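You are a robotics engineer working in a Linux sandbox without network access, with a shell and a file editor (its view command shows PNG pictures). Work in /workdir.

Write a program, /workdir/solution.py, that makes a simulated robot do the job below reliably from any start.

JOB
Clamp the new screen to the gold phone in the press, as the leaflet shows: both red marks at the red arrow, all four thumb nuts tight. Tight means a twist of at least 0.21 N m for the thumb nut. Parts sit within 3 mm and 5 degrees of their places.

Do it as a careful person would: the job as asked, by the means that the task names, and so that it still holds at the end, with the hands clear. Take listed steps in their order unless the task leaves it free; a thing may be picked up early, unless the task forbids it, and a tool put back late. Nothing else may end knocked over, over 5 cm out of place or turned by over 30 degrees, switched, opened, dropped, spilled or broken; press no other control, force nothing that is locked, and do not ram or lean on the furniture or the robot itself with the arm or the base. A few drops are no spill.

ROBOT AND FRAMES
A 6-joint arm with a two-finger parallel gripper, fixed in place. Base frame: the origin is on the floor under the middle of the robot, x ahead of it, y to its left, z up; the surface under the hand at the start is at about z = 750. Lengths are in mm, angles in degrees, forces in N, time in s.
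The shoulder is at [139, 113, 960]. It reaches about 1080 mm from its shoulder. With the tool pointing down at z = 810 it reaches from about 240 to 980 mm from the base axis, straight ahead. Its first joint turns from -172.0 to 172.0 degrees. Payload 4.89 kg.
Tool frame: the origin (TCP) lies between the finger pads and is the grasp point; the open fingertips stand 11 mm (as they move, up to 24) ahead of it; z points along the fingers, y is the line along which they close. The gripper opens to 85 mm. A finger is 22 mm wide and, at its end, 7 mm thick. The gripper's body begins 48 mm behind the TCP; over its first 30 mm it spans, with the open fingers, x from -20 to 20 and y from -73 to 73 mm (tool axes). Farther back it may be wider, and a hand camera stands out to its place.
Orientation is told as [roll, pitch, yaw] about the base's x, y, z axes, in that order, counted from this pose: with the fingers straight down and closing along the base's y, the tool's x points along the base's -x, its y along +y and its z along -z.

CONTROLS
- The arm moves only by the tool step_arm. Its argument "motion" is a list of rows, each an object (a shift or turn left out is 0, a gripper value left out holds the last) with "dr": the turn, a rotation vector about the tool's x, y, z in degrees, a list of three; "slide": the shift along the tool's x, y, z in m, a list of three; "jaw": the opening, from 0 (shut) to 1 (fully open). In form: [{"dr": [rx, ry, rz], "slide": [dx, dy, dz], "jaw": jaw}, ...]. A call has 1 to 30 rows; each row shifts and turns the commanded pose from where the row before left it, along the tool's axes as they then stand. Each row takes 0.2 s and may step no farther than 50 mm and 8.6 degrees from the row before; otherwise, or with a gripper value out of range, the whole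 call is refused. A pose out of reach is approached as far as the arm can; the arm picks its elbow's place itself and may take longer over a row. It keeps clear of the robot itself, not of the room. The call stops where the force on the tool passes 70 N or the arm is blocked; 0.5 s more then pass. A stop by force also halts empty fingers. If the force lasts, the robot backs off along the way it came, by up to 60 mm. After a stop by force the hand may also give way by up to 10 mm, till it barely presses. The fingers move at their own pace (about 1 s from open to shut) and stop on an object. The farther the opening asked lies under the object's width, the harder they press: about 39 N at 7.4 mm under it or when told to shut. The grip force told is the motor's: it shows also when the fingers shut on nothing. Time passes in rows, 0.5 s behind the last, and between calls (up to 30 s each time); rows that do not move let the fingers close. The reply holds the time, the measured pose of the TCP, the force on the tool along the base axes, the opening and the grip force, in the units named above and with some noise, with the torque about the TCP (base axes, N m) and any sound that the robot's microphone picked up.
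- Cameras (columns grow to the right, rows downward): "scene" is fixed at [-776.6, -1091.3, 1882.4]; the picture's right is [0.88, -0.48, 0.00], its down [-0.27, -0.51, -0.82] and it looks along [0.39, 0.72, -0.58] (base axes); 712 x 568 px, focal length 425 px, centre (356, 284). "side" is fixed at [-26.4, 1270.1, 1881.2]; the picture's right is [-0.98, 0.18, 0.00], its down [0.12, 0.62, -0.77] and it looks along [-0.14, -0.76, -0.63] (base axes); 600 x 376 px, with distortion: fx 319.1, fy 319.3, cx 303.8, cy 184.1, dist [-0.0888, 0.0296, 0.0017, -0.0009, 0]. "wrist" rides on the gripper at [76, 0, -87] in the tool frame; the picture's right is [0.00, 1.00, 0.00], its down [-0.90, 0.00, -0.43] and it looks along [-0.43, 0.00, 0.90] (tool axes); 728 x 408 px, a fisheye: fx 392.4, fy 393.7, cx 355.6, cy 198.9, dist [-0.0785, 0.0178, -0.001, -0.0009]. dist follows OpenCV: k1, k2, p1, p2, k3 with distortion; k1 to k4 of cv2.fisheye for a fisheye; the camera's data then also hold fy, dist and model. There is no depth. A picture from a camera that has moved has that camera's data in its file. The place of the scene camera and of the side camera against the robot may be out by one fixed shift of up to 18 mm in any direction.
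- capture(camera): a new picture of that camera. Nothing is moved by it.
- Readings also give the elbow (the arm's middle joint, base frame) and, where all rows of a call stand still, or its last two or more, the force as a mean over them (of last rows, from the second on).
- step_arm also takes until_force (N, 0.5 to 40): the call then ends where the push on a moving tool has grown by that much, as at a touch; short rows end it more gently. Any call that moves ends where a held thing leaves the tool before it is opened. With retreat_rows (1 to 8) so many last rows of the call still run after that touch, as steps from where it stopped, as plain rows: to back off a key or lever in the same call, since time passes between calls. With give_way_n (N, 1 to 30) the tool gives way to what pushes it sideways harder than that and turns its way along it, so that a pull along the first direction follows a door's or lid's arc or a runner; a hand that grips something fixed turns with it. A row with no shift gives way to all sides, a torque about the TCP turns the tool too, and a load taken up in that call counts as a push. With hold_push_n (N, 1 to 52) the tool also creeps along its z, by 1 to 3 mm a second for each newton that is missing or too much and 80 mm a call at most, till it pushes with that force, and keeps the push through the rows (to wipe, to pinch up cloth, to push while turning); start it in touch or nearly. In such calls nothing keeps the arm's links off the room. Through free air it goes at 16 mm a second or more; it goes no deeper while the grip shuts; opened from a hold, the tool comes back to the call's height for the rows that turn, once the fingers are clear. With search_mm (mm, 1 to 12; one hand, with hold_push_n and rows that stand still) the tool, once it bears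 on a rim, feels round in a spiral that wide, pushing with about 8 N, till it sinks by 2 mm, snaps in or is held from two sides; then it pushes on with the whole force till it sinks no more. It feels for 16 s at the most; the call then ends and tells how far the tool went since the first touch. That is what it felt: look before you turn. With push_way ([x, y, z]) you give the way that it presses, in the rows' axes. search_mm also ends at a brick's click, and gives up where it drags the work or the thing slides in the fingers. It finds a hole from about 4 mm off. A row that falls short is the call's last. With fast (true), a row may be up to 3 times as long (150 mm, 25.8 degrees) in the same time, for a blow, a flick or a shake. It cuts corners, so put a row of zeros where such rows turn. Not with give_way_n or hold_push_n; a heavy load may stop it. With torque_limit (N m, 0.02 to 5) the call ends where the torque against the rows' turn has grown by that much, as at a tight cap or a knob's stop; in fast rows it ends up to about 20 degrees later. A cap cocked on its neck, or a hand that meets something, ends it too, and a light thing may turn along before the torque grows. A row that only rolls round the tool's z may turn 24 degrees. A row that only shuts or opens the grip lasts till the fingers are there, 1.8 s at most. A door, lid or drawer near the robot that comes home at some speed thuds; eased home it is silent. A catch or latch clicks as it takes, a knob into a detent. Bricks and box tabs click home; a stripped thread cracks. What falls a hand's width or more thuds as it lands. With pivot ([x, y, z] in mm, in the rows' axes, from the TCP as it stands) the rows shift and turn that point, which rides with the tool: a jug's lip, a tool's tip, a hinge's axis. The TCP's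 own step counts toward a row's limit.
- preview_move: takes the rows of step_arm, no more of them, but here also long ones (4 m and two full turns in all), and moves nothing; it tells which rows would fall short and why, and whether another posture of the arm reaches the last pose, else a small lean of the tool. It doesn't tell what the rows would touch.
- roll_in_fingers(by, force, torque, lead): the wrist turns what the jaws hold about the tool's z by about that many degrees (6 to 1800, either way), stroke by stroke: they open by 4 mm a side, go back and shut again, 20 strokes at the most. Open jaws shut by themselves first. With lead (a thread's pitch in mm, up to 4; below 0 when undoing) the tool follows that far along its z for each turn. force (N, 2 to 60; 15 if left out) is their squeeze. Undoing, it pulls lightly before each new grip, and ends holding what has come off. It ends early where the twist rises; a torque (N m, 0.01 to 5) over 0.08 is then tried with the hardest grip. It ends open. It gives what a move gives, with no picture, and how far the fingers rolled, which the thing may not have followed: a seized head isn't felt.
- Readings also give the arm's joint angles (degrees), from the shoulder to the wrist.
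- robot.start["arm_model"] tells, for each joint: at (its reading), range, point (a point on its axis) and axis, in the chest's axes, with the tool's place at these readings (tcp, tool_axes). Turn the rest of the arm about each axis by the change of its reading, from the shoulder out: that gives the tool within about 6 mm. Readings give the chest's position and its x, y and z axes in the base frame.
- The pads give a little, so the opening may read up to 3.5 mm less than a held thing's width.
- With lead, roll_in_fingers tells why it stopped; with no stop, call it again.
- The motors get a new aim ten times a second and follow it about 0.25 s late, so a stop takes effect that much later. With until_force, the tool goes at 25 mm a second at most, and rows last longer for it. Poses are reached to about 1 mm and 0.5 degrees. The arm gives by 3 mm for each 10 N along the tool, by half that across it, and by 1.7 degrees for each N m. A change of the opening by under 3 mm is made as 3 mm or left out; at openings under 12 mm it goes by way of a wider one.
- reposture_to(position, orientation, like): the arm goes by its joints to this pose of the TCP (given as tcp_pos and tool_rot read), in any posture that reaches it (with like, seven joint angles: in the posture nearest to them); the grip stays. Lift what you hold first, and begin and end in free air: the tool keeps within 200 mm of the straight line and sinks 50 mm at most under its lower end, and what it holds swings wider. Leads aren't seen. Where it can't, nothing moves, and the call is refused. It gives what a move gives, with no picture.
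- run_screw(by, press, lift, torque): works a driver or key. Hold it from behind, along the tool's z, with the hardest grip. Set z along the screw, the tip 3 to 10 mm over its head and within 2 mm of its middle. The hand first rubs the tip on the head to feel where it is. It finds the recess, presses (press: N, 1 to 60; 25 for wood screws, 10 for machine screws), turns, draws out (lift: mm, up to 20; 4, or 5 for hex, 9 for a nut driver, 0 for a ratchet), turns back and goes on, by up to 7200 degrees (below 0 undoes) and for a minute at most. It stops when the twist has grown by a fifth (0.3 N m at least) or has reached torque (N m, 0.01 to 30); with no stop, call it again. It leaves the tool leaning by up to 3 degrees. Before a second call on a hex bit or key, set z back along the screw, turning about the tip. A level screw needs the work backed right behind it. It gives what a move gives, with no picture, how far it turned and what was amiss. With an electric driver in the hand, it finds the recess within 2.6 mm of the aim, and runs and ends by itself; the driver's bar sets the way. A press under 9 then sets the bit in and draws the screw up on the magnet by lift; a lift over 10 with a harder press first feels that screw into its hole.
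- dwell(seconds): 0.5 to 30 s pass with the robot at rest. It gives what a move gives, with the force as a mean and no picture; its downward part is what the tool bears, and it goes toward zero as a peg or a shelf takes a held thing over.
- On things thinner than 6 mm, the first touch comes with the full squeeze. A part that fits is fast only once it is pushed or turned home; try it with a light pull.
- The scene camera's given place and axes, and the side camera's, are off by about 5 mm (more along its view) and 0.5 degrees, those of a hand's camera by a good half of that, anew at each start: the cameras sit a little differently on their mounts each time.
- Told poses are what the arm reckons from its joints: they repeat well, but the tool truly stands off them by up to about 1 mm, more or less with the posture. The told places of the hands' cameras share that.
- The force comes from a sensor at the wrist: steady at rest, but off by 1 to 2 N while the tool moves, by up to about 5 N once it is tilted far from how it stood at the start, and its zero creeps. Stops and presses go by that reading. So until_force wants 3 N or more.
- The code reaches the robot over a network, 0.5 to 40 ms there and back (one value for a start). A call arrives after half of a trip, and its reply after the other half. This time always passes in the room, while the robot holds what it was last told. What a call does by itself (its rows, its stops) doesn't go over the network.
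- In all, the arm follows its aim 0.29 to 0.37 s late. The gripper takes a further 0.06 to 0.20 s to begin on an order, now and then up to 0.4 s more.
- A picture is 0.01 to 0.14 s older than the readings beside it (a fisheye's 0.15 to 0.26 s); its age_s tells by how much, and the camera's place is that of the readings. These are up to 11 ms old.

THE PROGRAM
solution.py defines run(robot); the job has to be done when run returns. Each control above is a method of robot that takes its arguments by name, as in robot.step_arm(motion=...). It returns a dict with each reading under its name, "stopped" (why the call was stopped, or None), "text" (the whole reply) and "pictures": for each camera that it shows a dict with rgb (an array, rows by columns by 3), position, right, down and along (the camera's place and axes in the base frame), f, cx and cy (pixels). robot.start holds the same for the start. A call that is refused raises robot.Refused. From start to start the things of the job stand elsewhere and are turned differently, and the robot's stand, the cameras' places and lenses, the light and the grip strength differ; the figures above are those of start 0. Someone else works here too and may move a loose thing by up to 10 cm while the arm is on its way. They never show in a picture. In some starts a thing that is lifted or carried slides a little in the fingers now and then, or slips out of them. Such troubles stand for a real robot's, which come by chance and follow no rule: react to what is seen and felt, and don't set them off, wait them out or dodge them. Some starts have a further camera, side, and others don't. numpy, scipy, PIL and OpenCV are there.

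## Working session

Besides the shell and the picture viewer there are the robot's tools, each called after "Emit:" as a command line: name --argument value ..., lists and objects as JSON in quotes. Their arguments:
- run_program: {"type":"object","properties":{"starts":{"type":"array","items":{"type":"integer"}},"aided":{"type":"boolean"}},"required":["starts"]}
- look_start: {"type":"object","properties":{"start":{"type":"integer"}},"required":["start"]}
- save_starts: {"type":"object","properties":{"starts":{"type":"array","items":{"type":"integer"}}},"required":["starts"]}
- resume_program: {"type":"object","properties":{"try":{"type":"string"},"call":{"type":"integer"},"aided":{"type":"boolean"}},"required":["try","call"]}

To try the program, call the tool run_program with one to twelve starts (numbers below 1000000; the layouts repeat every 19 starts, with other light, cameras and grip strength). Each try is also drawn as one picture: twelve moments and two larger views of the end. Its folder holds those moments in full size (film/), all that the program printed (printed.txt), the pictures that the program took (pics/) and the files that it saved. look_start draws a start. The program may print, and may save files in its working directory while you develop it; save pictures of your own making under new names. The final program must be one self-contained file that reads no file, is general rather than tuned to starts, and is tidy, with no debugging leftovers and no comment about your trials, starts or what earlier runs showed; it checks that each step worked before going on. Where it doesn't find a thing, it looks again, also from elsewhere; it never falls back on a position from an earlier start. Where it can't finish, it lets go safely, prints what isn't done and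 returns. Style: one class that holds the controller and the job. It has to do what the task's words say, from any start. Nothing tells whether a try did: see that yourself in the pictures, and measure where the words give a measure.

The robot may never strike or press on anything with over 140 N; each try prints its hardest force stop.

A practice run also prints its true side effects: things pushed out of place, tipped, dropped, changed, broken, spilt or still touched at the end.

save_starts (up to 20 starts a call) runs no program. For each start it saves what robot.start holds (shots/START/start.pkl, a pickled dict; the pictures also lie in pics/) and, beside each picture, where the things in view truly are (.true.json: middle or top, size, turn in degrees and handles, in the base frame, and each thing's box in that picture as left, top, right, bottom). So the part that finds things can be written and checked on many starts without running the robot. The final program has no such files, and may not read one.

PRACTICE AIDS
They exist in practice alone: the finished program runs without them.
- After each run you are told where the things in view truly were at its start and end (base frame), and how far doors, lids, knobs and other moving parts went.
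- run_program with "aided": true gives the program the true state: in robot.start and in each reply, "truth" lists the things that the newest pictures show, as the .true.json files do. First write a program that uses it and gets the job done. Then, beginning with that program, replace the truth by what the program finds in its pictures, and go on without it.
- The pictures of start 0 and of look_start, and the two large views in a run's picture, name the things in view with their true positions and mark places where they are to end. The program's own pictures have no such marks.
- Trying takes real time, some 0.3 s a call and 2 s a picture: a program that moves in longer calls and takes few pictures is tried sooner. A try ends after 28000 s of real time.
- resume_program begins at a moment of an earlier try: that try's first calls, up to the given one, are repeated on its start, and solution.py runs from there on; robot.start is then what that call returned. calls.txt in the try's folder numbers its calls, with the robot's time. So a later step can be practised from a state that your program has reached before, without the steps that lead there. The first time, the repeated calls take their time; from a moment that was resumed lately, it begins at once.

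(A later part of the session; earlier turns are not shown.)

```bash
cd /workdir; sed -n 1,420p src/b_job.py
```

```text
def track(part, expected, view):
    """The pose of a part that lies level and within a few mm of where it is expected, or None."""
    pose, score = climb(part, expected, [view], 3, (0, 1, 5) if part.period else (0, 1))
    fit = refine(part, pose, [view], (3, 3, 0.4, 0.2, 0.2, 2 * bool(part.period)))
    return fit.pose if fit.support > 0.5 and fit.seen > 0.3 and score > 0.35 * fit.seen else None


def candidates(part, guess, view, level, radius):
    """Level poses of a resting part within a radius of a guess, the likeliest first."""
    found = [climb(part, guess, [view], 3, (0, 1, 5) if part.period else (0, 1))]
    for rest in part.rests if radius else ():
        found += detect(part, view, level + rest, guess[:3, 3], radius + part.spot[0])
    found.sort(key=lambda item: -item[1] if part.period else apart(item[0], guess) // 12 - item[1])
    return [pose for pose, score in found if score > 0.4][:5]


def locate_flat(part, guess, view, level):
    """The pose of a flat part near a guess, lying level unless it clearly leans; None if it isn't there."""
    for pose in candidates(part, guess, view, level, 150):
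        lying = refine(part, pose, [view], (4, 4, 0.8, 0.4, 0.4, 3))
        for free in ((0, 1, 2, 5), range(6), range(6)):
            pose, score = climb(part, pose, [view], 3, free)
        leaning = refine(part, pose, [view], (4, 4, 4, 2, 2, 3))
        fit = leaning if leaning.support > lying.support + 0.15 * (tilt(leaning.pose) < 5) else lying
        if fit.support > 0.6 and score > 0.5:
            return fit.pose
    return None


def locate_ring(part, guess, views, level, radius):
    """The pose of a buffer or nut within a radius of a guess, from one or two views; None if it isn't there."""
    stereo = len(views) > 1
    for pose in candidates(part, guess, views[-1], level, radius):
        pose, score = max((climb(part, start, views, 3, (0, 1, 2, 3, 4) if stereo else (0, 1, 3, 4))
                           for start in (flat(pose[:3, 3]), pose)), key=lambda item: item[1])
        fit = refine(part, pose, views, (4, 4, 4 * stereo, 15, 15, 0))
        if fit.support > 0.6 and score > 0.7 and tilt(fit.pose) < 40:
            return fit.pose
    return None


def locate_fallen(part, guess, views, level):
    """The shape and pose of a ring that lies on its edge or upside down near a guess; None if there is none."""
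    found = [(shape, *climb(shape, pose @ flat((0, 0, 0), turn), views, 3, (0, 1, 2, 5)))
             for shape, rest in product(part.fallen, part.rests)
             for pose, _ in detect(shape, views[-1], level + rest, guess[:3, 3], 60)[:3]
             for turn in range(0, shape.period or 90, 90)]
    for shape, pose, score in sorted(found, key=lambda item: -item[2])[:3]:
        fit = refine(shape, pose, views, (3, 3, 3, 3, 3, 8 * bool(shape.period)))
        if fit.support > 0.6 and score > 0.75:
            return shape, fit.pose
    return None


def calibrate(views, level):
    """The camera's mounting error and the pose of the press, from views of it from many sides."""
    seen = []
    for view in views:
        for pose, score in detect(PRESS, view, level)[:1]:
            fit = refine(PRESS, pose, [view], (8, 8, 8, 1.5, 1.5, 3))
            if score > 0.4 and fit.support > 0.6:
                seen.append((view, fit.pose))
    if len(seen) < 4:
        return None

    def residuals(x):
        mount, press = frame(x[:3], x[3:6]), flat(x[6:9], x[9])
        errors = [between(press, view.told @ mount @ between(view.pose, pose)) for view, pose in seen]
        return np.concatenate([x[:3] / 4, x[3:6] / 0.6,
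                               *[np.r_[e[:3, 3] / 0.5, turn_of(e) / (0.5, 0.5, 0.2)] for e in errors]])

    last = seen[-1][1]
    x = least_squares(residuals, np.r_[np.zeros(6), last[:3, 3], bearing(last[:, 0])], loss='soft_l1').x
    fit = refine(PRESS, flat(x[6:9], x[9]), [view for view, _ in seen], (3, 3, 3, 0, 0, 1), frame(x[:3], x[3:6]))
    return fit if fit.support > 0.6 else None


def depth_points(view, neighbours):
    """Points in space for those pixels of a view that match both of its neighbours at one depth."""
    def mean(image):
        return cv2.blur(image, (7, 7))

    def grey(source, pixels):
        image = np.nan_to_num(sample(source.log, pixels).mean(-1))
        return image, mean(image), np.sqrt(np.maximum(mean(image * image) - mean(image) ** 2, 1e-6))

    def likeness(other, points):
        image, average, spread = grey(other, project(other, points))
        return (mean(own * image) - own_average * average) / (own_spread * spread)

    rows, columns = view.log.shape[:2]
    pixels = np.stack(np.meshgrid(np.arange(0, columns, 2.0), np.arange(0, rows, 2.0)), -1)
    lines, (own, own_average, own_spread) = rays(view, pixels), grey(view, pixels)
    depths = 1 / np.linspace(1 / 1100, 1 / 190, 70)
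    scores = np.array([np.min([likeness(other, view.pose[:3, 3] + depth * lines) for other in neighbours], 0)
                       for depth in depths])
    best = scores.argmax(0)
    rival = np.where(abs(np.arange(len(depths))[:, None, None] - best) > 3, scores, -1).max(0)
    sure = (scores.max(0) > np.maximum(0.8, rival + 0.15)) & (own_spread > 0.03) & (mean(np.float32(own == 0)) == 0)
    return (view.pose[:3, 3] + depths[best][..., None] * lines)[sure]


def tall_things(views, level):
    """Points on whatever stands tall on the bench, from a row of views."""
    clouds = [depth_points(view, (left, right)) for left, view, right in zip(views, views[1:], views[2:])]
    clouds = [points[points[:, 2] > level + 35] for points in clouds]
    cloud = np.vstack(clouds)
    counts = np.array([cKDTree(points).query_ball_point(cloud, 10, return_length=True) for points in clouds])
    return 6 * np.unique((cloud[((counts >= 3).sum(0) >= 2) & (counts.sum(0) >= 20)] / 6).round(), axis=0)


def clutter(part, pose, view, yaws):
    """For each yaw of the hand, how many edges the view shows where the fingers come down beside a ring."""
    view = variant(view, rgb=view.rgb.copy(), log=view.log.copy())
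    hide(view, pose, box(part, 2))
    slope = np.hypot(*np.gradient(view.log, axis=(0, 1))).max(-1)
    span = np.linspace(part.width / 2 + 3, part.opening / 2 + 11, 12)
    prints = [(x, side * y, 3) for x in np.linspace(-14, 14, 20) for y in span for side in (-1, 1)]
    edges = sample(slope, project(view, transform(frame(pose[:3, 3], np.outer(yaws, UP)), prints)))
    return np.nan_to_num(np.clip(10 * edges - 0.3, 0, 1), nan=0.08).mean(1)


def box(part, margin):
    x, y, z = part.size
    return list(product((-x / 2 - margin, x / 2 + margin), (-y / 2 - margin, y / 2 + margin), (0, z)))


# ----------------------------------------------------------------------------------------- the arm

BENCH = 750.0  # roughly; the true level is measured on the press
CRUISE = 108.0  # height of the TCP over the bench at which hand and load clear the studs
SNUG, ENOUGH, TIGHT = 0.12, 0.26, 0.34  # N m; the last two leave a margin over the 0.21 that is asked for
FREE_STROKES = 11  # half turns that leave a nut just clear of its buffer
NUT_FREE = 38.0  # opening at which the fingers turn freely round a nut
DOWN = frame(turn=(0, 180, 0))
CAMERA = np.array([76.36, 0.0, -85.79])
WRIST_BACK, WRIST_ASIDE, WRIST_LINK, ARM_LENGTH, ROLL_LIMIT = 242.0, 134.0, 100.0, 810.0, 173.0
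HAND = np.array(  # spheres that fill the hand: x, y, z in the tool frame, and the radius
    [(0, side * y, z, radius) for side in (-1, 1)
     for y, z, radius in ((24, 10, 12), (28, -10, 15), (36, -30, 20), (48, -58, 24), (45, -80, 24), (22, -65, 24))]
    + [(0, 0, z, 45) for z in range(-100, -270, -30)] + [(76, 0, -92, 28), (50, 0, -105, 28)], float)

PRESS_BULK = cKDTree(  # points on the loaded press: the rims of its base and plate, the handle, the nuts
    [(x, y, z) for x, y in BASE.outline[:46, :2] for z in (10, 39)] + [(x, 0, 55) for x in range(-24, 25, 6)]
    + [(*stud + 11 * heading(angle)[:2], z) for stud in STUDS for angle in range(0, 360, 45) for z in (50, 65)])


def hand(place, yaw, pitch=0.0):
    """Tool pose with the fingers down; a pitch below 0 points them away from the camera's side."""
    return flat(place, yaw) @ frame(turn=(0, pitch, 0)) @ DOWN


def yaw_and_lean(tool):
    axis = np.cross(-UP, tool[:3, 2])
    lean = axis / (length(axis) + 1e-12) * tilt(tool)
    return bearing(-(frame(turn=-lean) @ tool)[:3, 0]), lean


def backed(tool, height):
    """The tool pose drawn back along the fingers till it is at least at this height."""
    return tool @ frame((0, 0, min(0.0, (height - tool[2, 3]) / tool[2, 2])))


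def centred(grip, part):
    """A part's pose in the tool frame once the fingers have squared it up between them."""
    y = np.array([0, np.sign(grip[1, 1]) if part.period else 1, 0])
    z = grip[:3, 2] * (1, 0, 1)
    pose = frame(grip[:3, 3] * (1, 0, 1))
    pose[:3, :3] = np.column_stack([np.cross(y, z) / length(z), y, z / length(z)])
    return pose


def rolls(angle, step=24.0):
    count = int(np.ceil(abs(angle) / step))
    return [{'dr': [0, 0, angle / count]}] * count


class ScreenPress:
    """Drives the arm by the wrist camera and builds up the press as the leaflet shows."""

    def __init__(self, robot):
        self.robot = robot
        self.bias = np.zeros(3)  # of the TCP's readings against those of the camera
        self.note(robot.start)
        self.aim = self.tool  # the commanded pose, from which the robot counts its rows
        self.shoulder = np.add(robot.start['chest position'], robot.start['arm_model']['point'][0])
        self.mount, self.level = np.eye(4), BENCH
        self.obstacles = cKDTree(np.zeros((1, 3)))
        self.views, self.homes = [], {}  # pictures of the bench; where the flat parts lay
        self.press = None
        self.marker = (PRESS, np.eye(4))  # what the press is followed by, and its pose in the press
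        self.phone_place = np.eye(4)
        self.studs = np.c_[STUDS, np.full(4, STUD_HEIGHT)]  # their tops, in the press
        self.part = self.grip = None  # what the fingers hold, and its pose in the tool frame

    # --------------------------------------------------------------------------------- controller

    def note(self, reply):
        self.reply, self.gap = reply, reply['finger_gap']
        turn = Rotation.from_euler('xyz', reply['tool_rot'], degrees=True).as_rotvec(degrees=True)
        self.tool = frame(reply['tcp_pos'] - self.bias, turn) @ DOWN

    def swing(self, tool):
        """The first joint's angle for a tool pose, and how far the arm has to stretch for it."""
        wrist = tool[:3, 3] - WRIST_BACK * tool[:3, 2] - self.shoulder
        angle = bearing(wrist) - np.degrees(np.arcsin(min(1.0, WRIST_ASIDE / length(wrist[:2]))))
        link = np.cross(tool[:3, 2], heading(angle + 90))
        return angle, length(wrist - WRIST_ASIDE * heading(angle + 90) - WRIST_LINK * link / length(link))

    def roll(self, tool):
        """The last joint's angle for a tool pose."""
        return wrap(self.swing(tool)[0] - yaw_and_lean(tool)[0])

    def upright(self, place, roll=0.0):
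        """Tool pose straight down with the last joint at this angle."""
        return hand(place, self.swing(hand(place, 0))[0] - roll)

    def path(self, start, goal, step):
        """Poses along a straight line, turning the way round that the last joint allows."""
        (yaw, lean), (_, goal_lean) = yaw_and_lean(start), yaw_and_lean(goal)
        roll = np.clip(self.roll(goal), -ROLL_LIMIT, ROLL_LIMIT)
        turn = self.swing(goal)[0] - self.swing(start)[0] - roll + self.roll(start)
        shift = goal[:3, 3] - start[:3, 3]
        count = int(max(length(shift) / step, (abs(turn) + length(goal_lean - lean)) / 8)) + 1
        share = np.linspace(0, 1, count + 1)[:, None]
        return (frame(start[:3, 3] + share * shift, lean + share * (goal_lean - lean))
                @ frame(turn=(yaw + share * turn) * UP) @ DOWN)

    def step(self, rows, **stops):
        """Run rows and keep track of the commanded pose; False if the tool was stopped or fell short."""
        self.note(self.robot.step_arm(motion=rows, **stops))
        for row in rows:
            self.aim = self.aim @ frame(np.multiply(row.get('slide', (0, 0, 0)), 1000), row.get('dr', (0, 0, 0)))
        error = between(self.aim, self.tool)
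        arrived = not self.reply['stopped'] and length(error[:3, 3]) < 4 and length(turn_of(error)) < 3
        self.aim = self.aim @ frame(error[:3, 3] / 2, turn_of(error) / 2) if arrived else self.tool
        return arrived

    def move(self, goal, step=40, **stops):
        """Go straight to a tool pose; False if the tool didn't get there."""
        poses = self.path(self.aim, goal, step)
        rows = [{'dr': turn_of(row).tolist(), 'slide': (row[:3, 3] / 1000).tolist()}
                for row in between(poses[:-1], poses[1:])]
        return all(self.step(rows[first:first + 30], **stops) for first in range(0, len(rows), 30))

    def feel(self, goal, step=5):
        """Go gently toward a tool pose; False if something was touched on the way."""
        return self.move(goal, step, until_force=4)

    def clearance(self, tools, obstacles=None):
        """The least distance between the hand, at any of these poses, and the obstacles."""
        return float(((obstacles or self.obstacles).query(transform(tools, HAND[:, :3]))[0] - HAND[:, 3]).min())

    def avoid(self, points):
        self.obstacles = cKDTree(np.vstack([self.obstacles.data, points]))

    def strain(self, tool):
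        """How ill it suits the arm to come down on a tool pose beside the press; infinite if it can't."""
        line = tool @ frame([(0, 0, -back) for back in range(0, 140, 20)])
        if abs(self.roll(tool)) > ROLL_LIMIT - 15 or max(self.swing(end)[1] for end in line[::6]) > ARM_LENGTH:
            return np.inf
        room = min(self.clearance(line), self.clearance(between(self.press, line), PRESS_BULK))
        return max(0.0, 25 - room) + 3 * max(0.0, 10 - room) + abs(self.roll(tool)) / 30

    def travel(self, goal):
        """Go to a tool pose by the lowest way that is clear of the tall things."""
        def room(route):
            return min(20.0, self.clearance(self.path(route[0], route[1], 20)))

        heights, pace = self.level + CRUISE + np.arange(0, 200, 45), 25 if self.part else 40
        for pose in max(([backed(self.aim, height), backed(goal, height), goal] for height in heights), key=room):
            step = between(self.aim, pose)
            if (length(step[:3, 3]) > 1.5 or length(turn_of(step)) > 1) and not self.move(pose, pace):
                return False
        return True

    def rise(self, height=CRUISE):
        self.travel(backed(self.aim, self.level + height))

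    def jaw(self, opening):
        self.note(self.robot.step_arm(motion=[{'jaw': opening / 85}]))

    def look(self):
        self.note(self.robot.dwell(seconds=0.5))
        view = make_view(self.robot.capture(camera='wrist')['pictures']['wrist'], self.mount)
        self.bias = self.bias + 0.2 * (transform(self.tool, [CAMERA])[0] - view.told[:3, 3])
        hide_fingers(view, self.tool, self.gap)
        return view

    def look_from(self, place, yaw, pitch):
        self.travel(hand(place, yaw, pitch) @ frame(-CAMERA))
        return self.look()

    def look_twice(self, tool):
        """Two views of what lies under the camera at a tool pose, the second from that pose."""
        views = []
        for shift in (55, 0):
            self.travel(tool @ frame((shift, 0, 0)))
            views.append(self.look())
        return views

    def look_over(self, angle, radius, pitch):
        """A view from high over the bench, at a bearing and distance from the arm's axis."""
        place = self.shoulder + radius * heading(angle)
        return self.look_from((*place[:2], self.level + 375), angle, pitch)

    # ------------------------------------------------------------------------------ finding things

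    def bearing_of(self, pose):
        return bearing(pose[:3, 3] - self.shoulder)

    def find_press(self):
        """Search the bench for the press, beginning where the scene camera suggests the work is."""
        scene = make_view(self.robot.start['pictures']['scene'], np.eye(4))
        hints = detect(PLATE, scene, self.level, self.shoulder, 950)
        first = self.bearing_of(hints[0][0] if hints else self.tool)
        for (radius, pitch), offset in product(((400, 0), (560, -12), (380, 15)), (0, 35, -35, 70, -70, 105, -105)):
            if abs(first + offset) < 130:
                for pose, score in detect(PRESS, self.look_over(first + offset, radius, pitch), self.level)[:1]:
                    if score > 0.5:
                        return pose
        raise RuntimeError('the press was not found')

    def survey(self):
        """Picture the work place, set the camera right on the press and map what stands tall."""
        for _ in range(3):
            self.rise(295)
            self.jaw(0)
            press = self.find_press()
            ahead = self.bearing_of(press)
            near = [self.look_over(ahead + offset, 370, 6) for offset in (-35, 0, 35)]
            far = [self.look_over(ahead + offset, 560, -12) for offset in range(32, -33, -8)]
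            self.jaw(85)
            around = []
            for yaw, pitch in ((0, 0), (-85, 0), (-40, 25), (40, -15), (85, 0)):
                sight = hand((0, 0, 0), ahead + yaw, pitch - 25.5)[:3, 2]
                around.append(self.look_from(press[:3, 3] + 15 * UP - 225 * sight, ahead + yaw, pitch))
            fit = calibrate(near + far[::4] + around, self.level)
            if fit:
                self.mount, self.press, self.level = fit.mount, fit.pose, fit.pose[2, 3]
                self.views = [variant(view, pose=view.told @ self.mount) for view in near + far]
                self.avoid(tall_things(self.views[3:], self.level))
                return
        raise RuntimeError('the press could not be measured')

    def in_press(self, pose):
        return (abs(between(self.press, pose)[:2, 3]) < np.array(BASE.size[:2]) / 2).all()

    def may_lie(self, pose):
        """Whether a ring seen at this pose can be a loose one, on the bench or on the plate."""
        height = pose[2, 3] - self.level
        if not self.in_press(pose):
            return -4 < height < 22
        return 33 < height < 47 and min(apart(pose, frame(self.stud_top(stud))) for stud in range(4)) > 9

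    def sightings(self, part):
        """Where the views at hand suggest that the part lies, each with its view, the likeliest first."""
        for view, stud in product(self.views, () if part.period else STUDS):
            hide(view, self.press @ frame((*stud, BUFFER.seat)), box(variant(NUT, size=(18, 18, 30)), 0))
        found = [(pose, score - 0.5 * (shape is not part), view)
                 for view, shape, rest in product(self.views, (part, *part.fallen), part.rests)
                 for pose, score in detect(shape, view, self.level + rest)
                 if (score > 0.5 if part.period else score > 0.7 and self.may_lie(pose))]
        found.sort(key=lambda item: -item[1] - 0.2 * any(
            view is not item[2] and apart(pose, item[0]) < 7 for pose, _, view in found))
        kept = []
        for pose, _, view in found:
            if all(apart(pose, other) > part.size[1] for other, _ in kept):
                kept.append((pose, view))
        return kept

    def search(self, part):
        """Yield places to try for a part, taking new pictures from ever more places as they run out."""
        yield from self.sightings(part)
        ahead = self.bearing_of(self.press)
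        for stations in (product(((370, 6), (560, -12)), (-30, 0, 30)),
                         product(((380, 20), (480, 0), (660, -12)), (-50, -15, 15, 50))):
            self.rise(295)
            self.jaw(0)
            self.views = [self.look_over(ahead + offset, *station) for station, offset in stations]
            yield from self.sightings(part)

    def forget(self, part, pose):
        for view in self.views:
            hide(view, pose, box(part, 0))

    def follow_press(self, view, slack=2.5):
        """Take over the press's pose from a view if it is off by more than slack; False if it isn't seen."""
        marker, place = self.marker
        expected = self.press @ place
        pose = track(marker, expected, view)
        if pose is None:
            pose = locate_flat(variant(marker, rests=(place[2, 3],)), expected, view, self.level)
        if pose is not None:
            turn = wrap(bearing(pose[:, 0]) - bearing(expected[:, 0]), marker.period)
            if max(apart(pose, expected), 1.5 * abs(turn)) > slack:
                press = flat(pose[:3, 3], bearing(expected[:, 0]) + turn) @ np.linalg.inv(place)
                self.press = flat((*press[:2, 3], self.level), bearing(press[:, 0]))
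        return pose is not None

    def find_press_again(self):
        """Look at the press from higher up, from one side after the other."""
        for turn, height in ((0, 250), (-60, 250), (60, 250), (0, 350)):
            yaw = self.bearing_of(self.press) + turn
            view = self.look_from(self.press[:3, 3] + height * UP - 40 * heading(yaw), yaw, 0)
            if self.part:
                self.check_grip(view)
            if self.follow_press(view):
                return
        raise RuntimeError('the press is no longer seen')

    def place_of(self, part):
        """Where a flat part belongs."""
        return self.press @ (self.phone_place if part is SCREEN else np.eye(4)) @ frame((0, 0, part.seat))

    def stud_top(self, stud):
        return transform(self.press, self.studs)[stud]
```

```bash
cd /workdir; sed -n 420,831p src/b_job.py
```

```text
    def over_stud(self, stud):
        """Tool pose that has the camera nearly over a stud and the rest of the plate in view."""
        top = self.stud_top(stud)
        roll = self.roll(hand(top, bearing(self.press[:3, 3] - top)))
        return self.upright((*top[:2], self.level + CRUISE + 6), np.clip(roll, -150, 150)) @ frame((-55, 0, 0))

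    # --------------------------------------------------------------------------- handling one part

    def flat_grasp(self, part, pose):
        """Tool pose across a flat part, near its middle, that also lets the wrist set it down."""
        tools, costs = [], []
        for shift, turn in product((0,) if part is PLATE else (0, 27, -27), (0, 180)):
            tool = pose @ hand((shift, 0, part.tips), turn)
            tips = transform(tool, list(product((-11, 11), (-part.opening / 2, part.opening / 2), (0,))))
            tool = tool @ frame((0, 0, min(0.0, tips[:, 2].min() - self.level - 0.5) - fingertip(part.width)))
            laying = abs(self.roll(self.place_of(part) @ between(pose, tool))) if part.period == 360 else 0
            tools.append(tool)
            costs.append(max(abs(self.roll(tool)), laying) + 2000 * (laying > ROLL_LIMIT - 2) + 8 * abs(shift)
                         + 500 * (self.obstacles.query(tips.reshape(2, 2, 3).mean(0))[0].min() < 14))
        return tools[np.argmin(costs)]

    def ring_grasp(self, part, pose, view):
        """Tool pose on a ring that is in reach, clear of its neighbours and as square as can be."""
        floor = max(self.level, transform(pose, box(part, -2))[:, 2].min() - 1)
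        tools, costs = [], []
        for spin, pitch in product(range(0, 360, 10), (0, -15, -25, -35, 15, 25, 35, 60, 75, 90, 145)):
            deeper = 4 * (pitch > 35)
            tool = pose @ hand((0, 0, part.tips + deeper / 3), spin, pitch) @ frame((0, 0, deeper))
            lowest = tool[2, 3] - 11 * abs(tool[2, 0]) - floor
            tool = moved(tool, max(0.0, 2 - lowest) * UP) @ frame((0, 0, -fingertip(part.width)))
            if abs(tool[2, 1]) < 0.1 and tool[2, 2] < 0 and tilt(tool) < 38:
                tools.append(tool)
                costs.append(self.strain(tool) + (12 + abs(pitch) / 5) * bool(pitch))
        if not np.isfinite(costs).any():
            return None
        return tools[np.argmin(costs + 60 * clutter(part, pose, view, [yaw_and_lean(tool)[0] for tool in tools]))]

    def approach_flat(self, part, pose, view):
        """Bring the open fingers over a flat part till a look from there agrees: pose, view and grasp."""
        for _ in range(5):
            self.travel(self.flat_grasp(part, pose) @ frame((0, 0, -85)))
            view = self.look()
            pose = locate_flat(part, pose, view, self.level)
            if pose is None:
                break
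            pose = pose if tilt(pose) > 4 else flat(pose[:3, 3], bearing(pose[:, 0]))
            grasp = self.flat_grasp(part, pose)
            offset = between(grasp, self.tool)
            if length(offset[:2, 3]) < 8 and length(turn_of(offset)) < 11:
                return pose, view, grasp
        return None

    def approach_ring(self, part, pose, view):
        """Measure a ring from beside its grasp and from over it, till both agree: pose, view and grasp."""
        for _ in range(5):
            planned, grasp = pose, self.ring_grasp(part, pose, view)
            if grasp is None:
                break
            self.travel(max((grasp @ frame((0, side, -105)) for side in (-65, 65)),
                            key=lambda tool: min(40, self.clearance(tool)) - self.swing(tool)[1] / 100))
            view = self.look()
            found = locate_ring(part, planned, [view], self.level, 150)
            if found is None:
                break
            pose = flat(found[:3, 3])
            if apart(pose, planned) > 15:
                continue
            self.travel(moved(grasp, (pose - planned)[:3, 3] * (1, 1, 0)) @ frame((0, 0, -70)))
            found = locate_ring(part, found, [view, self.look()], self.level, 0)
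            if found is not None:
                if not self.may_lie(found):
                    break
                pose = found if tilt(found) > 9 else flat(found[:3, 3])
                if tilt(between(planned, found)) < 9.5:
                    return pose, view, moved(grasp, (pose - planned)[:3, 3])
        return None

    def approach_fallen(self, part, pose):
        """Measure a ring that lies on its edge or upside down and get ready to grasp it: pose, view and grasp."""
        for _ in range(3 if part.fallen else 0):
            guess, top = pose, (*pose[:2, 3], self.level + CRUISE + 6)
            views = self.look_twice(min((hand(top, yaw) @ frame((-55, 0, 0)) for yaw in range(0, 360, 20)),
                                        key=self.strain))
            shape, pose = locate_fallen(part, guess, views, self.level) or (None, None)
            if shape is None or not self.may_lie(pose):
                break
            if apart(pose, guess) < 15:
                for turn in range(0, 360, shape.period or 360):
                    ring = flat(pose[:3, 3], bearing(pose[:, 0]) + turn) @ shape.ring
                    grasp = self.ring_grasp(part, ring, views[-1])
                    if grasp is not None:
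                        self.travel(grasp @ frame((0, 0, -70)))
                        return ring, views[-1], grasp
                break
        return None

    def holding(self):
        return -4 - 4 * self.part.soft < self.gap - self.part.width < 2.5 and self.reply['grasp_force'] > 1

    def check_grip(self, view):
        """Measure how the part sits in the fingers and blank it out of the view; False if it isn't seen there."""
        part, known = self.part, self.tool @ self.grip
        shape = variant(part, outline=part.outline * np.r_[1, self.gap / part.width if part.soft else 1, np.ones(7)])
        pose, _ = climb(shape, known, [view], 3, (0, 2, 4) if part.period else (0,))
        fit = refine(shape, pose, [view], (4, 0.5, 3, 0.3, 4, 0.5) if part.period else (3, 0.3, 0.5, 0, 1, 0))
        before, after = contrast(shape, np.array([known, fit.pose]), [view], 1.0)
        if fit.support > 0.85 or (fit.support > 0.4 and after > before + 0.08):
            self.grip = between(self.tool, fit.pose)
        hide(view, self.tool @ self.grip, box(part, 1))
        return self.holding() and max(before, after) > 0.1

    def take(self, part, pose, grasp):
        """Close the fingers on a part and lift it; False if that fails."""
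        self.move(grasp @ frame((0, 0, -55)))
        if not self.feel(grasp):
            if between(self.tool, grasp)[2, 3] > 4:
                tips = [(0, side * (part.opening / 2 + 4), fingertip(part.opening)) for side in (-1, 1)]
                self.avoid(transform(self.tool, tips))
                self.rise()
                return False
            self.move(self.aim @ frame((0, 0, fingertip(part.opening) - fingertip(part.width) - 1.5)))
        self.jaw(part.squeeze)
        self.part, self.grip = part, centred(between(self.tool, pose), part)
        if self.holding():
            self.move(self.aim @ frame((0, 0, -12)), 6)
            self.rise()
            self.check_grip(self.look())
        if not self.holding():
            self.let_go()
        return self.part is not None

    def fetch(self, part, hints):
        """Find a part, at the hinted places first, and take it up."""
        approach = self.approach_flat if part.period else self.approach_ring
        for guess, view in islice(chain(hints, self.search(part)), 14):
            pose = guess
            for _ in range(3):
                self.jaw(part.opening)
                found = approach(part, pose, view) or self.approach_fallen(part, pose)
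                if found is None:
                    break
                pose, view, grasp = found
                if part.period and not self.in_press(pose):
                    self.homes[part.name] = pose
                if self.take(part, pose, grasp):
                    self.forget(part, pose)
                    return
            self.forget(part, guess)
        raise RuntimeError(f'no {part.name} could be found and taken up')

    def let_go(self):
        self.jaw(self.part.width + 11)
        self.part = self.grip = None
        self.rise(CRUISE + 12)

    def tool_for(self, place):
        """The tool pose that brings the held part to a place, by its easiest turn."""
        turns = np.arange(0, 360, self.part.period or 360)
        return min((place @ flat((0, 0, 0), turn) @ np.linalg.inv(self.grip) for turn in turns),
                   key=lambda tool: abs(self.roll(tool)))

    def height_over(self, place):
        return (self.tool @ self.grip)[2, 3] - place[2, 3]

    def set_down(self, place):
        """Lower the held part into its place in the press; False if it is caught on the way."""
        part = self.part
        above = moved(place, (part.hover + self.level - place[2, 3]) * UP)
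        self.travel(self.tool_for(above))
        for _ in range(3):
            if not self.check_grip(self.look()):
                return False
            if apart(self.tool_for(above), self.tool) < 1.5:
                break
            self.move(self.tool_for(above))
        goal = self.tool_for(moved(place, -part.beyond * UP))
        for _ in range(3):
            self.move(goal, 3, until_force=part.push)
            if part.period and self.height_over(place) > part.play:
                self.check_grip(self.look())
            if part.hover < STUD_HEIGHT or self.height_over(place) < part.play or not self.holding():
                break
            self.step([{'slide': [0, 0, 0]}] * 3, hold_push_n=4, search_mm=4)
            self.log('search')
            self.aim, goal = self.tool, moved(self.tool, min(0.0, -part.beyond - self.height_over(place)) * UP)
        return self.height_over(place) < part.play

    def put_aside(self):
        """Set the held part down where it lay, a ring as upright as can be where the plate lay; place and view."""
        place = self.homes.get(self.part.name, self.homes.get(PLATE.name))
        if self.part.period:
            tool = self.tool_for(place)
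        else:
            pitch = min(48.0, wrap(np.degrees(np.arctan2(self.grip[0, 2], -self.grip[2, 2])) - 60) + 60)
            tool = min((hand(place[:3, 3] + 8 * UP, yaw, pitch) @ frame((0, 0, -fingertip(self.gap)))
                        for yaw in range(0, 360, 15)), key=self.strain)
        self.travel(moved(tool, 30 * UP))
        for _ in range(3):
            self.feel(moved(tool, -6 * UP))
            if self.tool[2, 3] < tool[2, 3] + 6:
                break
        self.let_go()
        return flat(place[:3, 3], bearing(place[:, 0])), self.look()

    # ------------------------------------------------------------------------------------- the job

    def lay(self):
        """Carry the held flat part to the press; True once it is down in its place, or lost."""
        part, side = self.part, 0
        for _ in range(3):
            over = backed(self.tool_for(self.place_of(part)), self.level + CRUISE + 10)
            aside = 65 + 0.8 * part.size[1]
            self.travel(sorted((over @ frame((0, y, 0)) for y in (-aside, aside)),
                               key=lambda tool: abs(length(tool[:2, 3] - self.shoulder[:2]) - 450))[side])
            view = self.look()
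            if not self.check_grip(view):
                break
            if not self.follow_press(view):
                side = 1 - side
            elif self.set_down(self.place_of(part)) or not self.holding():
                return True
        return not self.holding()

    def fit_flat(self, part):
        """Put a flat part into the press; returns its pose in the press."""
        hints = []
        for _ in range(5):
            self.fetch(part, hints)
            if not self.lay():
                hints = [self.put_aside()]
                self.find_press_again()
                continue
            self.let_go()
            view = self.look()
            if part is not PLATE:
                self.marker = (BASE, np.eye(4))
                self.follow_press(view, 0)
            place = self.place_of(part)
            pose = track(part, place, view)
            if pose is not None and apart(pose, place) < 2.2 and abs(bearing(between(place, pose)[:, 0])) < 2.5:
                return flat(between(self.press, pose)[:3, 3], bearing(between(self.press, pose)[:, 0]))
            hints = [(place, view)]
        raise RuntimeError(f'the {part.name} is not in its place')

    def find_stud(self, stud):
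        """Look at a stud from above and bring its place up to date."""
        for _ in range(3):
            self.travel(self.over_stud(stud))
            view = self.look()
            self.check_grip(view)
            if not self.follow_press(view):
                self.find_press_again()
            elif apart(self.over_stud(stud), self.tool) < 10:
                expected = frame(self.stud_top(stud))
                for shape in STUD_TOPS:
                    fit = refine(shape, expected, [view], (2, 2, 0, 0, 0, 0))
                    if fit.support > 0.65 and contrast(shape, fit.pose[None], [view], 0.6)[0] > 0.45:
                        self.studs[stud, :2] = between(self.press, fit.pose)[:2, 3]
                        break
                return

    def thread(self, stud):
        """Carry the held ring to a stud; True once it is down on it, or lost."""
        for _ in range(3):
            self.find_stud(stud)
            place = flat((*self.stud_top(stud)[:2], self.level + self.part.seat), yaw_and_lean(self.aim)[0])
            if not self.holding() or self.set_down(place) or not self.holding():
                return True
        return False

    def ring_on(self, part, stud):
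        """The pose of the buffer or nut on a stud, seen from two sides; None if there is none."""
        for _ in range(3):
            over = self.over_stud(stud)
            views = self.look_twice(over)
            if not self.follow_press(views[-1]):
                self.find_press_again()
            if apart(over, self.over_stud(stud)) < 15:
                break
        wall = variant(part, outline=part.outline[:-10])
        poses = frame([(*self.stud_top(stud)[:2], self.level + part.seat + rise) for rise in range(-14, 24, 2)])
        pose, score = climb(wall, poses[contrast(wall, poses, views, 2).argmax()], views, 2, (0, 1, 2))
        fit = refine(wall, pose, views, (2, 2, 2, 0, 0, 0))
        return fit.pose if score > 0.5 and fit.support > 0.5 else None

    def fit_ring(self, part, stud):
        """Put a buffer or a nut on a stud; returns its pose there."""
        hints = []
        for _ in range(8):
            if not self.part:
                self.fetch(part, hints)
            if tilt(self.grip) > 6 or abs(self.grip[0, 3]) > 4 or not self.thread(stud):
                hints = [self.put_aside()]
                continue
            self.let_go()
            hints, pose = [], self.ring_on(part, stud)
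            if pose is not None:
                if pose[2, 3] < self.level + part.seat + 4 + 3 * part.soft:
                    return pose
                self.jaw(part.opening)
                grasp = self.upright(pose[:3, 3] + (part.tips + fingertip(part.width)) * UP)
                self.travel(backed(grasp, self.level + CRUISE + 25))
                self.take(part, pose, grasp)
        raise RuntimeError(f'{part.name} {stud + 1} is not on its stud')

    def nut_on(self, stud):
        pose = self.ring_on(NUT, stud)
        if pose is None:
            raise RuntimeError(f'thumb nut {stud + 1} is no longer seen on its stud')
        return pose

    def nut_grasp(self, nut):
        return self.upright(nut[:3, 3] + (NUT.tips - 1 + fingertip(NUT.width)) * UP, -90)

    def straddle(self, nut):
        """Lower the open fingers round a nut on its stud; False if they meet something."""
        self.jaw(NUT_FREE)
        self.travel(backed(self.nut_grasp(nut), self.level + CRUISE + 6))
        return self.feel(self.nut_grasp(nut))

    def spin(self, nut, strokes):
        """Give a loose nut so many half turns; False if it comes to bear before that."""
        free = True
        for stroke in range(strokes if self.straddle(nut) else 0):
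            if stroke:
                self.step(rolls(-180))
                self.move(self.nut_grasp(moved(nut, -stroke * PITCH / 2 * UP)))
            self.jaw(NUT.squeeze)
            free = self.step(rolls(180), torque_limit=SNUG)
            self.log('stroke')
            self.jaw(NUT_FREE)
            if not free:
                break
        self.rise(CRUISE + 6)
        return free

    def run_down(self, stud, nut):
        """Spin a nut down till it stands just clear of its buffer."""
        strokes = FREE_STROKES
        for _ in range(5):
            self.spin(nut, strokes)
            nut = self.nut_on(stud)
            strokes = round(FREE_STROKES + 2 * (nut[2, 3] - self.level - NUT.seat) / PITCH)
            if strokes < 5:
                return
            strokes = min(strokes, FREE_STROKES) - 2
        raise RuntimeError(f'thumb nut {stud + 1} does not run down its stud')

    def ease(self, stud, torque, most, opening):
        """Turn a nut by small steps till it bears a twist; the highest twist, and how far it gave under load."""
        twist = peak = gave = turned = 0
        if self.straddle(self.nut_on(stud)):
            zero = self.robot.dwell(seconds=0.5)['ft_torque'][2]
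            self.jaw(opening)
            self.log('grip')
            while peak < torque and turned < most and not (peak > ENOUGH and twist < peak - 0.08):
                angle = 2.5 if twist > SNUG else 5
                turned, gave = turned + angle, gave + angle * (twist > SNUG)
                if not self.step(rolls(angle)):
                    break
                twist = self.reply['ft_torque'][2] - zero
                peak = max(peak, twist)
                self.log('nudge')
            self.jaw(NUT_FREE)
        self.rise(CRUISE + 6)
        return peak, gave

    def tighten(self):
        """Draw the nuts down evenly and crosswise, round by round, till none of them gives any more."""
        loose = range(4)
        for _ in range(14):
            loose = [stud for stud in loose if self.ease(stud, SNUG, 90, NUT.squeeze)[0] < SNUG]
        for again, opening in enumerate((21, 21, 20, 0, 0, 0)):
            results = [self.ease(stud, TIGHT, 180, opening) for stud in range(4)]
            if again and all(peak > ENOUGH and gave < 12 for peak, gave in results):
                return
        raise RuntimeError('the thumb nuts are not all tight')

    def log(self, tag):
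        pass

    def build(self):
        self.survey()
        phone = self.fit_flat(PHONE)
        self.phone_place = moved(phone, -phone[2, 3] * UP)
        self.fit_flat(SCREEN)
        self.marker = (PAD, self.fit_flat(PAD))
        self.marker = (PLATE_RIM, self.fit_flat(PLATE))
        for stud in range(4):
            self.fit_ring(BUFFER, stud)
        for stud in range(4):
            self.run_down(stud, self.fit_ring(NUT, stud))
        self.tighten()

    def withdraw(self):
        """Set down whatever is still held and take the open hand well clear."""
        if self.part and self.holding():
            self.put_aside()
        self.jaw(max(self.gap, NUT_FREE))
        self.rise(200)

    def run(self):
        for task in (self.build, self.withdraw):
            try:
                task()
            except (RuntimeError, self.robot.Refused) as trouble:
                print(f'Not done: {trouble}.')


def run(robot):
    ScreenPress(robot).run()
```

```bash
cd /workdir; cat src/c_dev.py x_drop.py dv.py; ls runs | tail -14
```

```text
# ---- development only
import pickle, functools, traceback, time
np.set_printoptions(suppress=True, linewidth=220, precision=2)
TRUE_NAMES = {'stud': 'xx', 'press': 'press base', 'phone': 'gold phone', 'screen': 'new screen', 'foam pad': 'foam pad', 'pressure plate': 'pressure plate', 'buffer': 'buffer', 'thumb nut': 'thumb nut'}
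LOG = []
import builtins
TRACE = open('trace.txt', 'w')
def tprint(*a): builtins.print(*a, file=TRACE, flush=True)
CAP = [None]
_mv = make_view
def show(x):
    if isinstance(x, np.ndarray) and x.shape == (4, 4):
        if x[2, 2] < 0: return 'T<%.1f %.1f %.1f y%.1f t%.1f>' % (*x[:3, 3], yaw_and_lean(x)[0], tilt(x))
        return 'P<%.1f %.1f %.1f y%.1f t%.1f>' % (*x[:3, 3], bearing(x[:, 0]), tilt(x))
    if isinstance(x, SimpleNamespace): return getattr(x, 'name', None) or ('view%s' % getattr(x, 'n', '') if hasattr(x, 'rgb') else 'fit')
    if isinstance(x, (tuple, list)): return '(' + ' '.join(show(y) for y in x) + ')'
    if isinstance(x, float): return '%.2f' % x
    return str(x)
DEPTH = [0]; JOB = [None]
def truth(job, name, near=None):
    T = [t for t in ((CAP[0] if CAP[0] and CAP[0]['_t'] == job.reply['time_s'] else job.reply).get('truth') or []) if TRUE_NAMES[name] in t['name'] and 'centre' in t]
    if near is not None and T: T = [min(T, key=lambda t: length(np.subtract(t['centre'][:2], near[:2, 3])))]
    return ' '.join('TRUE[%s z%s y%s t%s]' % (t['centre'][:2], t.get('foot_top_z'), round(wrap(t.get('yaw', 0) + 90)), t.get('tilt')) for t in T)
def traced(name, f, method=True):
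    @functools.wraps(f)
    def g(*a, **k):
        job = JOB[0]
        if name in ('fetch', 'lay', 'fit_flat', 'fit_ring', 'survey', 'tighten', 'set_down', 'run_down', 'twist', 'thread', 'put_aside', 'find_press_again', 'approach_ring'):
            tprint('  ' * DEPTH[0] + '> ' + name, show(a[method:]), 't=%.0f' % job.reply['time_s'])
        DEPTH[0] += 1
        try: r = f(*a, **k)
        finally: DEPTH[0] -= 1
        extra = ''
        if name in ('locate', 'track'): extra = truth(job, a[0].name, a[1]) + ' #%d' % (len(LOG) - 1)
        if name == 'follow_press': extra = show(job.press) + truth(job, 'press')
        if name == 'check_grip': extra = 'gap %.1f f%.0f grip %s %s at %s %s #%d' % (job.gap, job.reply['grasp_force'], job.grip[:3, 3], turn_of(DOWN @ job.grip @ flat((0, 0, 0), 0 if job.grip[1, 1] > 0 else 180)), show(job.tool @ job.grip), truth(job, job.part.name, job.tool), len(LOG) - 1)
        if name in ('feel', 'set_down'): extra = show(job.tool) + ' F%s' % job.reply['wrist_force'] + (truth(job, job.part.name, job.tool) if job.part else '')
        if name == 'move':
            if k.get('until_force', 4) > 4 or ('until_force' in k and a[2] == 3): tprint('  ' * DEPTH[0] + 'push', r, show(job.tool), 'gap', job.gap, truth(job, job.part.name, job.tool) if job.part else '')
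            if r or 'until_force' in k: return r
            extra = show(job.tool) + str(job.reply['stopped'])[:150]
        tprint('  ' * DEPTH[0] + name, show(a[method:]) if name not in ('check_grip', 'follow_press', 'approach_flat', 'approach_ring', 'take', 'ring_grasp', 'locate') else '', '->', show(r), extra) if name not in ('fit_flat', 'fit_ring', 'lay', 'survey', 'fetch') else None
        return r
    return g
for n in ('move', 'feel', 'find_press', 'survey', 'follow_press', 'approach_flat', 'approach_ring', 'approach_fallen', 'check_grip', 'take', 'fetch', 'find_press_again', 'set_down', 'lay', 'fit_flat', 'fit_ring', 'tighten', 'run_down', 'ring_grasp', 'sightings', 'find_stud', 'regrip', 'ring_on', 'ease', 'spin', 'thread', 'put_aside'):
    if hasattr(ScreenPress, n): setattr(ScreenPress, n, traced(n, getattr(ScreenPress, n)))
locate_flat = traced('locate', locate_flat, False); locate_ring = traced('locate', locate_ring, False); track = traced('track', track, False); locate_fallen = traced('locate', locate_fallen, False)
def _log(self, tag): r = self.reply; tprint('  ' * DEPTH[0] + tag, show(self.tool), 'F', r['wrist_force'], 'T', r['ft_torque'][2], 'gap', self.gap, r['grasp_force'], (r['stopped'] or '')[:130], truth(self, self.part.name if self.part else 'thumb nut', self.tool), r['text'][:260].replace('\n', ' ') if tag == 'search' else '')
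ScreenPress.log = _log
_refine = refine
def refine(part, pose, views, spread, mount=None):
    f = _refine(part, pose, views, spread, mount)
    if JOB[0].press is not None or mount is not None: tprint('  ' * DEPTH[0] + '. refine %s sup %.2f seen %.2f sc %.2f' % (part.name, f.support, f.seen, contrast(part, f.pose[None], views, 1.5)[0]), show(f.pose))
    return f
_look = ScreenPress.look
def look(self):
    v = _look(self); v.n = len(LOG)
    LOG.append(dict(pic=CAP[0]['pictures']['wrist'], tool=self.tool, gap=self.gap, truth=CAP[0].get('truth'), part=self.part and self.part.name, grip=self.grip, press=self.press, t=self.reply['time_s']))
    return v
ScreenPress.look = look
def dump(job):
    pickle.dump(dict(log=LOG, mount=job.mount, level=job.level, press=job.press, marker=job.marker[1], studs=job.studs, bias=job.bias, homes=job.homes, cloud=job.obstacles.data), open('log.pkl', 'wb'))
class Spy:
    def __init__(s, r): s._r = r
    def __getattr__(s, n): return getattr(s._r, n)
    last = {}
    def step_arm(s, **k):
        r = s._r.step_arm(**k); job = JOB[0]
        if job.press is not None and job.marker[0] is PLATE_RIM:
            for t in r.get('truth') or []:
                if 'centre' in t and (t['name'] in ('yellow buffer', 'blue pressure plate', 'orange foam pad', 'new screen')) and t['centre'][2] < 798 and job.in_press(frame(t['centre'])):
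                    key = t['name'][:6] + str(int(np.argmin([apart(frame(t['centre']), frame(job.stud_top(i))) for i in range(4)])) if 'buffer' in t['name'] else '')
                    now = (t['foot_top_z'], t['tilt'])
                    if s.last.get(key) != now and not job.part: tprint('WATCH t=%.1f' % r['time_s'], key, now, 'rows', len(k['motion']), list(k['motion'][0])); s.last[key] = now
        return r
    def capture(s, **k):
        CAP[0] = r = s._r.capture(**k); r['_t'] = JOB[0].reply['time_s']; return r
def run(robot):
    job = JOB[0] = ScreenPress(Spy(robot)); t0 = time.time()
    try: job.run()
    except Exception: tprint(traceback.format_exc()); print(traceback.format_exc()[-300:])
    print('END t=%.0f real=%.0f cpu=%.0f' % (job.reply['time_s'], time.time() - t0, time.process_time())); dump(job)

# dev: let every ring fall once on its way, and only put the nuts on
import random
_thread = ScreenPress.thread
DROPPED = set()
def thread(self, stud):
    key = (self.part.name, stud)
    if key not in DROPPED:
        DROPPED.add(key)
        goal = self.over_stud(stud)
        share = random.uniform(0.15, 0.8)
        poses = self.path(self.aim, goal, 25)
        n = max(2, int(share * len(poses)))
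        rows = [{'dr': turn_of(row).tolist(), 'slide': (row[:3, 3] / 1000).tolist()} for row in between(poses[:-1], poses[1:])][:min(30, n + 3)]
        if min(length(p[:2, 3] - self.press[:2, 3]) for p in poses[:n + 3]) > 0:
            rows[max(0, len(rows) - 4)]['jaw'] = (self.part.width + 8) / 85
            self.step(rows); self.jaw(self.part.squeeze)
            tprint('DROP', show(self.tool))
    return _thread(self, stud)
ScreenPress.thread = thread
ScreenPress.run_down = lambda self, stud, nut: self.spin(nut, 2)
ScreenPress.tighten = lambda self: None
import pickle,glob,sys,numpy as np,cv2,time
exec(open('/workdir/src/a_vision.py').read()+open('/workdir/src/b_job.py').read())
np.set_printoptions(suppress=True,linewidth=200,precision=2)
NAMES={'press':'press base','phone':'gold phone','screen':'new screen','foam pad':'foam pad','pressure plate':'pressure plate','buffer':'buffer','thumb nut':'thumb nut'}
def load(run): return pickle.load(open(glob.glob(f'/workdir/runs/{run}/log.pkl')[0],'rb'))
def vw(D,i):
    l=D['log'][i]; v=make_view(l['pic'],D['mount']); hide_fingers(v,l['tool'],l['gap']); return v
def raw(D,i): return D['log'][i]['pic']['rgb'][...,::-1].copy()
def true(D,i,part): return [t for t in D['log'][i]['truth'] or [] if NAMES[part.name] in t['name'] and 'centre' in t]
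def draw(im,v,part,pose,sc=1,col=(0,0,255)):
    P,_=silhouette(part,pose,v)
    for u in project(v,transform(pose,P)): cv2.circle(im,tuple(((u+.5)*sc-.5).round().astype(int)),1,col,-1)
def mont(ims,cols,f='/workdir/v/a.png'):
    ims=list(ims)
    while len(ims)%cols: ims.append(ims[0]*0)
    cv2.imwrite(f,np.vstack([np.hstack(ims[k:k+cols]) for k in range(0,len(ims),cols)]))
def sh(x): return 'P<%.1f %.1f %.1f y%.1f t%.1f>' % (*x[:3, 3], bearing(x[:, 0]), tilt(x))
if __name__=='__main__':
    D=load(sys.argv[1]); sc=float(sys.argv[3]); ims=[]
    for i in sys.argv[4:]:
        im=cv2.resize(raw(D,int(i)),None,fx=sc,fy=sc,interpolation=cv2.INTER_AREA if sc<1 else cv2.INTER_CUBIC); cv2.putText(im,i,(5,18),0,.6,(255,0,255),2); ims.append(im)
    mont(ims,int(sys.argv[2]))
028_start16
028_start18
029_start0
029_start3
029_start4
029_start5
029_start6
029_start7
029_start8
029_start9
030_start10
030_start12
030_start13
030_start14
```

```bash
cd /workdir; W=600 ./ev.sh 030_start10 fit_ring 30; grep -n "sightings" runs/030_start10/trace.txt | cut -c1-420 | head -12
```

```text
fit_ring (buffer 0) t=260: s7 take DROP on0 s6 take down 
fit_ring (buffer 1) t=340: s5 take DROP on0 s4 MOVE!T<444.2 -388.9 798.0 y-90.3>stopped in row 2: the held thing left the tool; TAKE! take down 
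fit_ring (buffer 2) t=436: s3 MOVE!T<969.6 -110.8 1035.6 y-49.6 t37.3>stopped in row 3: the force on the tool  appr0 #74 MOVE!T<970.1 -118.9 1035.3 y-45.5 t35.2>stopped in row 3: the force on the tool  MOVE!T<973.1 -123.3 1033.1 y-39.5 t33.2>stopped in row 3: the force on the tool  
  fallen None [[647, -127] z[789, 801] y178 t0] #76 MOVE!T<939.5 -298.5 975.9 y-26.7 t28.2>stopped in row 7: the force on the tool p appr0 #77 MOVE!T<951.3 -320.7 973.4 y-16.0 t21.6>stopped in row 4: the force on the tool p MOVE!T<956.7 -329.0 979.2 y-12.3 t19.7>stopped in row 2: the held thing left the 
  fallen None [[608, -196] z[786, 809] y-4 t90] #79 MOVE!T<962.1 -320.3 982.2 y-15.2 t22.3>stopped in row 3: the force on the tool p appr0 #80 MOVE!T<967.2 -319.7 984.8 y-13.4 t20.8>stopped in row 2: the force on the tool p MOVE!T<974.9 -318.3 987.5 y-10.3 t19.9>None 
  fallen None [[647, -127] z[789, 801] y178 t0] #82 MOVE!T<961.3 -308.4 1029.8 y-12.1 t19.0>None MOVE!T<884.6 -309.4 1028.5 y-16.5 t16.2>stopped in row 3: the held thing left th s4 appr0 #90 
  fallen ffer P<516.6 -242.4 753.6 y78.0>) -> (P<517.4  [[518, -243] z[747, 770] y82 t90] #92 take aside TAKE! MOVE!T<360.7 -240.0 792.2 y-60.3>stopped in row 2: the held thing left the tool; TAKE! take DROP on0 s3 take down 
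fit_ring (buffer 3) t=657: s3 appr0 #118 
  fallen ffer P<606.8 -196.0 789.6 y39.0>) -> (P<614.9  [[608, -196] z[786, 809] y-4 t90] #120 take aside take DROP on0 s1 MOVE!T<916.2 -142.5 1039.2 y-85.9 t27.4>None appr0 #129 MOVE!T<912.8 -251.4 987.8 y-33.4 t13.2>stopped in row 12: the force on the tool  MOVE!T<912.5 -254.7 988.8 y-31.4 t12.5>None 
  fallen None [[634, -208] z[789, 801] y-65 t180] #131 MOVE!T<913.0 -254.6 990.0 y-31.0 t12.3>None MOVE!T<910.7 -252.7 1004.3 y-30.9 t12.5>stopped in row 2: the held thing left th MOVE!T<705.7 -196.7 1028.9 y-24.4 t6.1>stopped in row 6: the held thing left the MOVE!T<524.4 43.4 1031.5 y6.5 t5.5>stopped in row 9: the held thing left the too s1 take down 
fit_ring (thumb nut 0) t=809: s4 take DROP FPA FPA FPA FPA on0 s3 take FPA FPA FPA search search search DOWN![[644, -130] z[818, 834] y51 t1] FPA FPA FPA search search search DOWN![[640, -121] z[817, 833] y50 t1] FPA FPA FPA search search search DOWN![[641, -121] z[817, 833] y51 t1] aside take FPA FPA FPA search search search DOWN![[654, -135] z[817, 832] y51 t0] FPA FPA FPA search search search DOWN![[640, -129] z[819, 834] y50 t1] FPA FPA FPA search search search DOWN![[652, -132] z[817, 832] y52 t1] aside take FPA FPA FPA search search search DOWN![[642, -135] z[819, 836] y50 t3] FPA FPA FP
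6:    sightings (phone) -> ((P<473.1 -18.6 766.6 y-4.2 t0.0> view3)) 
33:    sightings (screen) -> ((P<486.5 69.8 750.6 y-3.9 t0.0> view3)) 
60:    sightings (foam pad) -> ((P<601.8 16.2 766.6 y85.9 t0.0> view2)) 
120:    sightings (pressure plate) -> ((P<356.2 -232.0 750.6 y93.9 t0.0> view2)) 
144:    sightings (buffer) -> ((P<655.5 -262.5 753.6 y0.0 t0.0> view10) (P<628.6 -377.0 753.6 y0.0 t0.0> view12) (P<519.9 -283.3 753.6 y0.0 t0.0> view1) (P<445.3 -389.6 753.6 y0.0 t0.0> view1) (P<1032.5 -300.9 753.6 y178.0 t0.0> view9) (P<1001.8 -395.5 753.6 y5.0 t0.0> view7) (P<1056.8 -257.3 753.6 y-176.0 t0.0> view10)) 
175:    sightings (buffer) -> ((P<628.6 -377.0 753.6 y0.0 t0.0> view12) (P<519.9 -283.3 753.6 y0.0 t0.0> view1) (P<445.3 -389.6 753.6 y0.0 t0.0> view1) (P<1032.5 -300.9 753.6 y178.0 t0.0> view9) (P<1001.8 -395.5 753.6 y5.0 t0.0> view7) (P<1056.8 -257.3 753.6 y-176.0 t0.0> view10)) 
209:    sightings (buffer) -> ((P<519.9 -283.3 753.6 y0.0 t0.0> view1) (P<445.3 -389.6 753.6 y0.0 t0.0> view1) (P<1032.5 -300.9 753.6 y178.0 t0.0> view9) (P<1001.8 -395.5 753.6 y5.0 t0.0> view7) (P<1056.8 -257.3 753.6 y-176.0 t0.0> view10)) 
237:    sightings (buffer) -> ((P<445.3 -389.6 753.6 y0.0 t0.0> view1) (P<1032.5 -300.9 753.6 y178.0 t0.0> view9) (P<1001.8 -395.5 753.6 y5.0 t0.0> view7) (P<1056.8 -257.3 753.6 y-176.0 t0.0> view10)) 
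283:    sightings (buffer) -> ((P<1032.5 -300.9 753.6 y178.0 t0.0> view9) (P<1001.8 -395.5 753.6 y5.0 t0.0> view7) (P<1056.8 -257.3 753.6 y-176.0 t0.0> view10)) 
320:    sightings (buffer) -> ((P<516.6 -242.4 753.6 y78.0 t0.0> view84) (P<606.8 -196.0 789.6 y39.0 t0.0> view85) (P<627.9 -227.1 753.6 y46.0 t0.0> view85) (P<928.2 -326.5 753.6 y-179.0 t0.0> view83)) 
403:    sightings (buffer) -> ((P<606.8 -196.0 789.6 y39.0 t0.0> view85) (P<627.9 -227.1 753.6 y46.0 t0.0> view85) (P<928.2 -326.5 753.6 y-179.0 t0.0> view83)) 
477:    sightings (buffer) -> ((P<606.8 -196.0 789.6 y39.0 t0.0> view85) (P<627.9 -227.1 753.6 y46.0 t0.0> view85) (P<928.2 -326.5 753.6 y-179.0 t0.0> view83)) 
```

```bash
cd /workdir; ls runs/030_start10 runs/030_start10/film; cat runs/030_start10/printed.txt
```

```text
runs/030_start10:
calls.txt
film
film.png
log.pkl
pics
printed.txt
solution.py
trace.txt

runs/030_start10/film:
00_0s.png
01_48s.png
02_168s.png
03_269s.png
04_419s.png
05_642s.png
06_989s.png
07_1234s.png
08_1531s.png
09_1889s.png
10_2599s.png
11_2983s.png
Not done: thumb nut 1 is not on its stud.
END t=2983 real=3869 cpu=167
```

```bash
cd /workdir; python dv.py 030_start10 3 0.7 3 7 9 10 12 74 76 83 129; grep -n "FPA\|find_press_again" runs/030_start10/trace.txt | head -3
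```

```text
599:      > find_press_again () t=836
605:      find_press_again () -> None 
612:      > find_press_again () t=847
```

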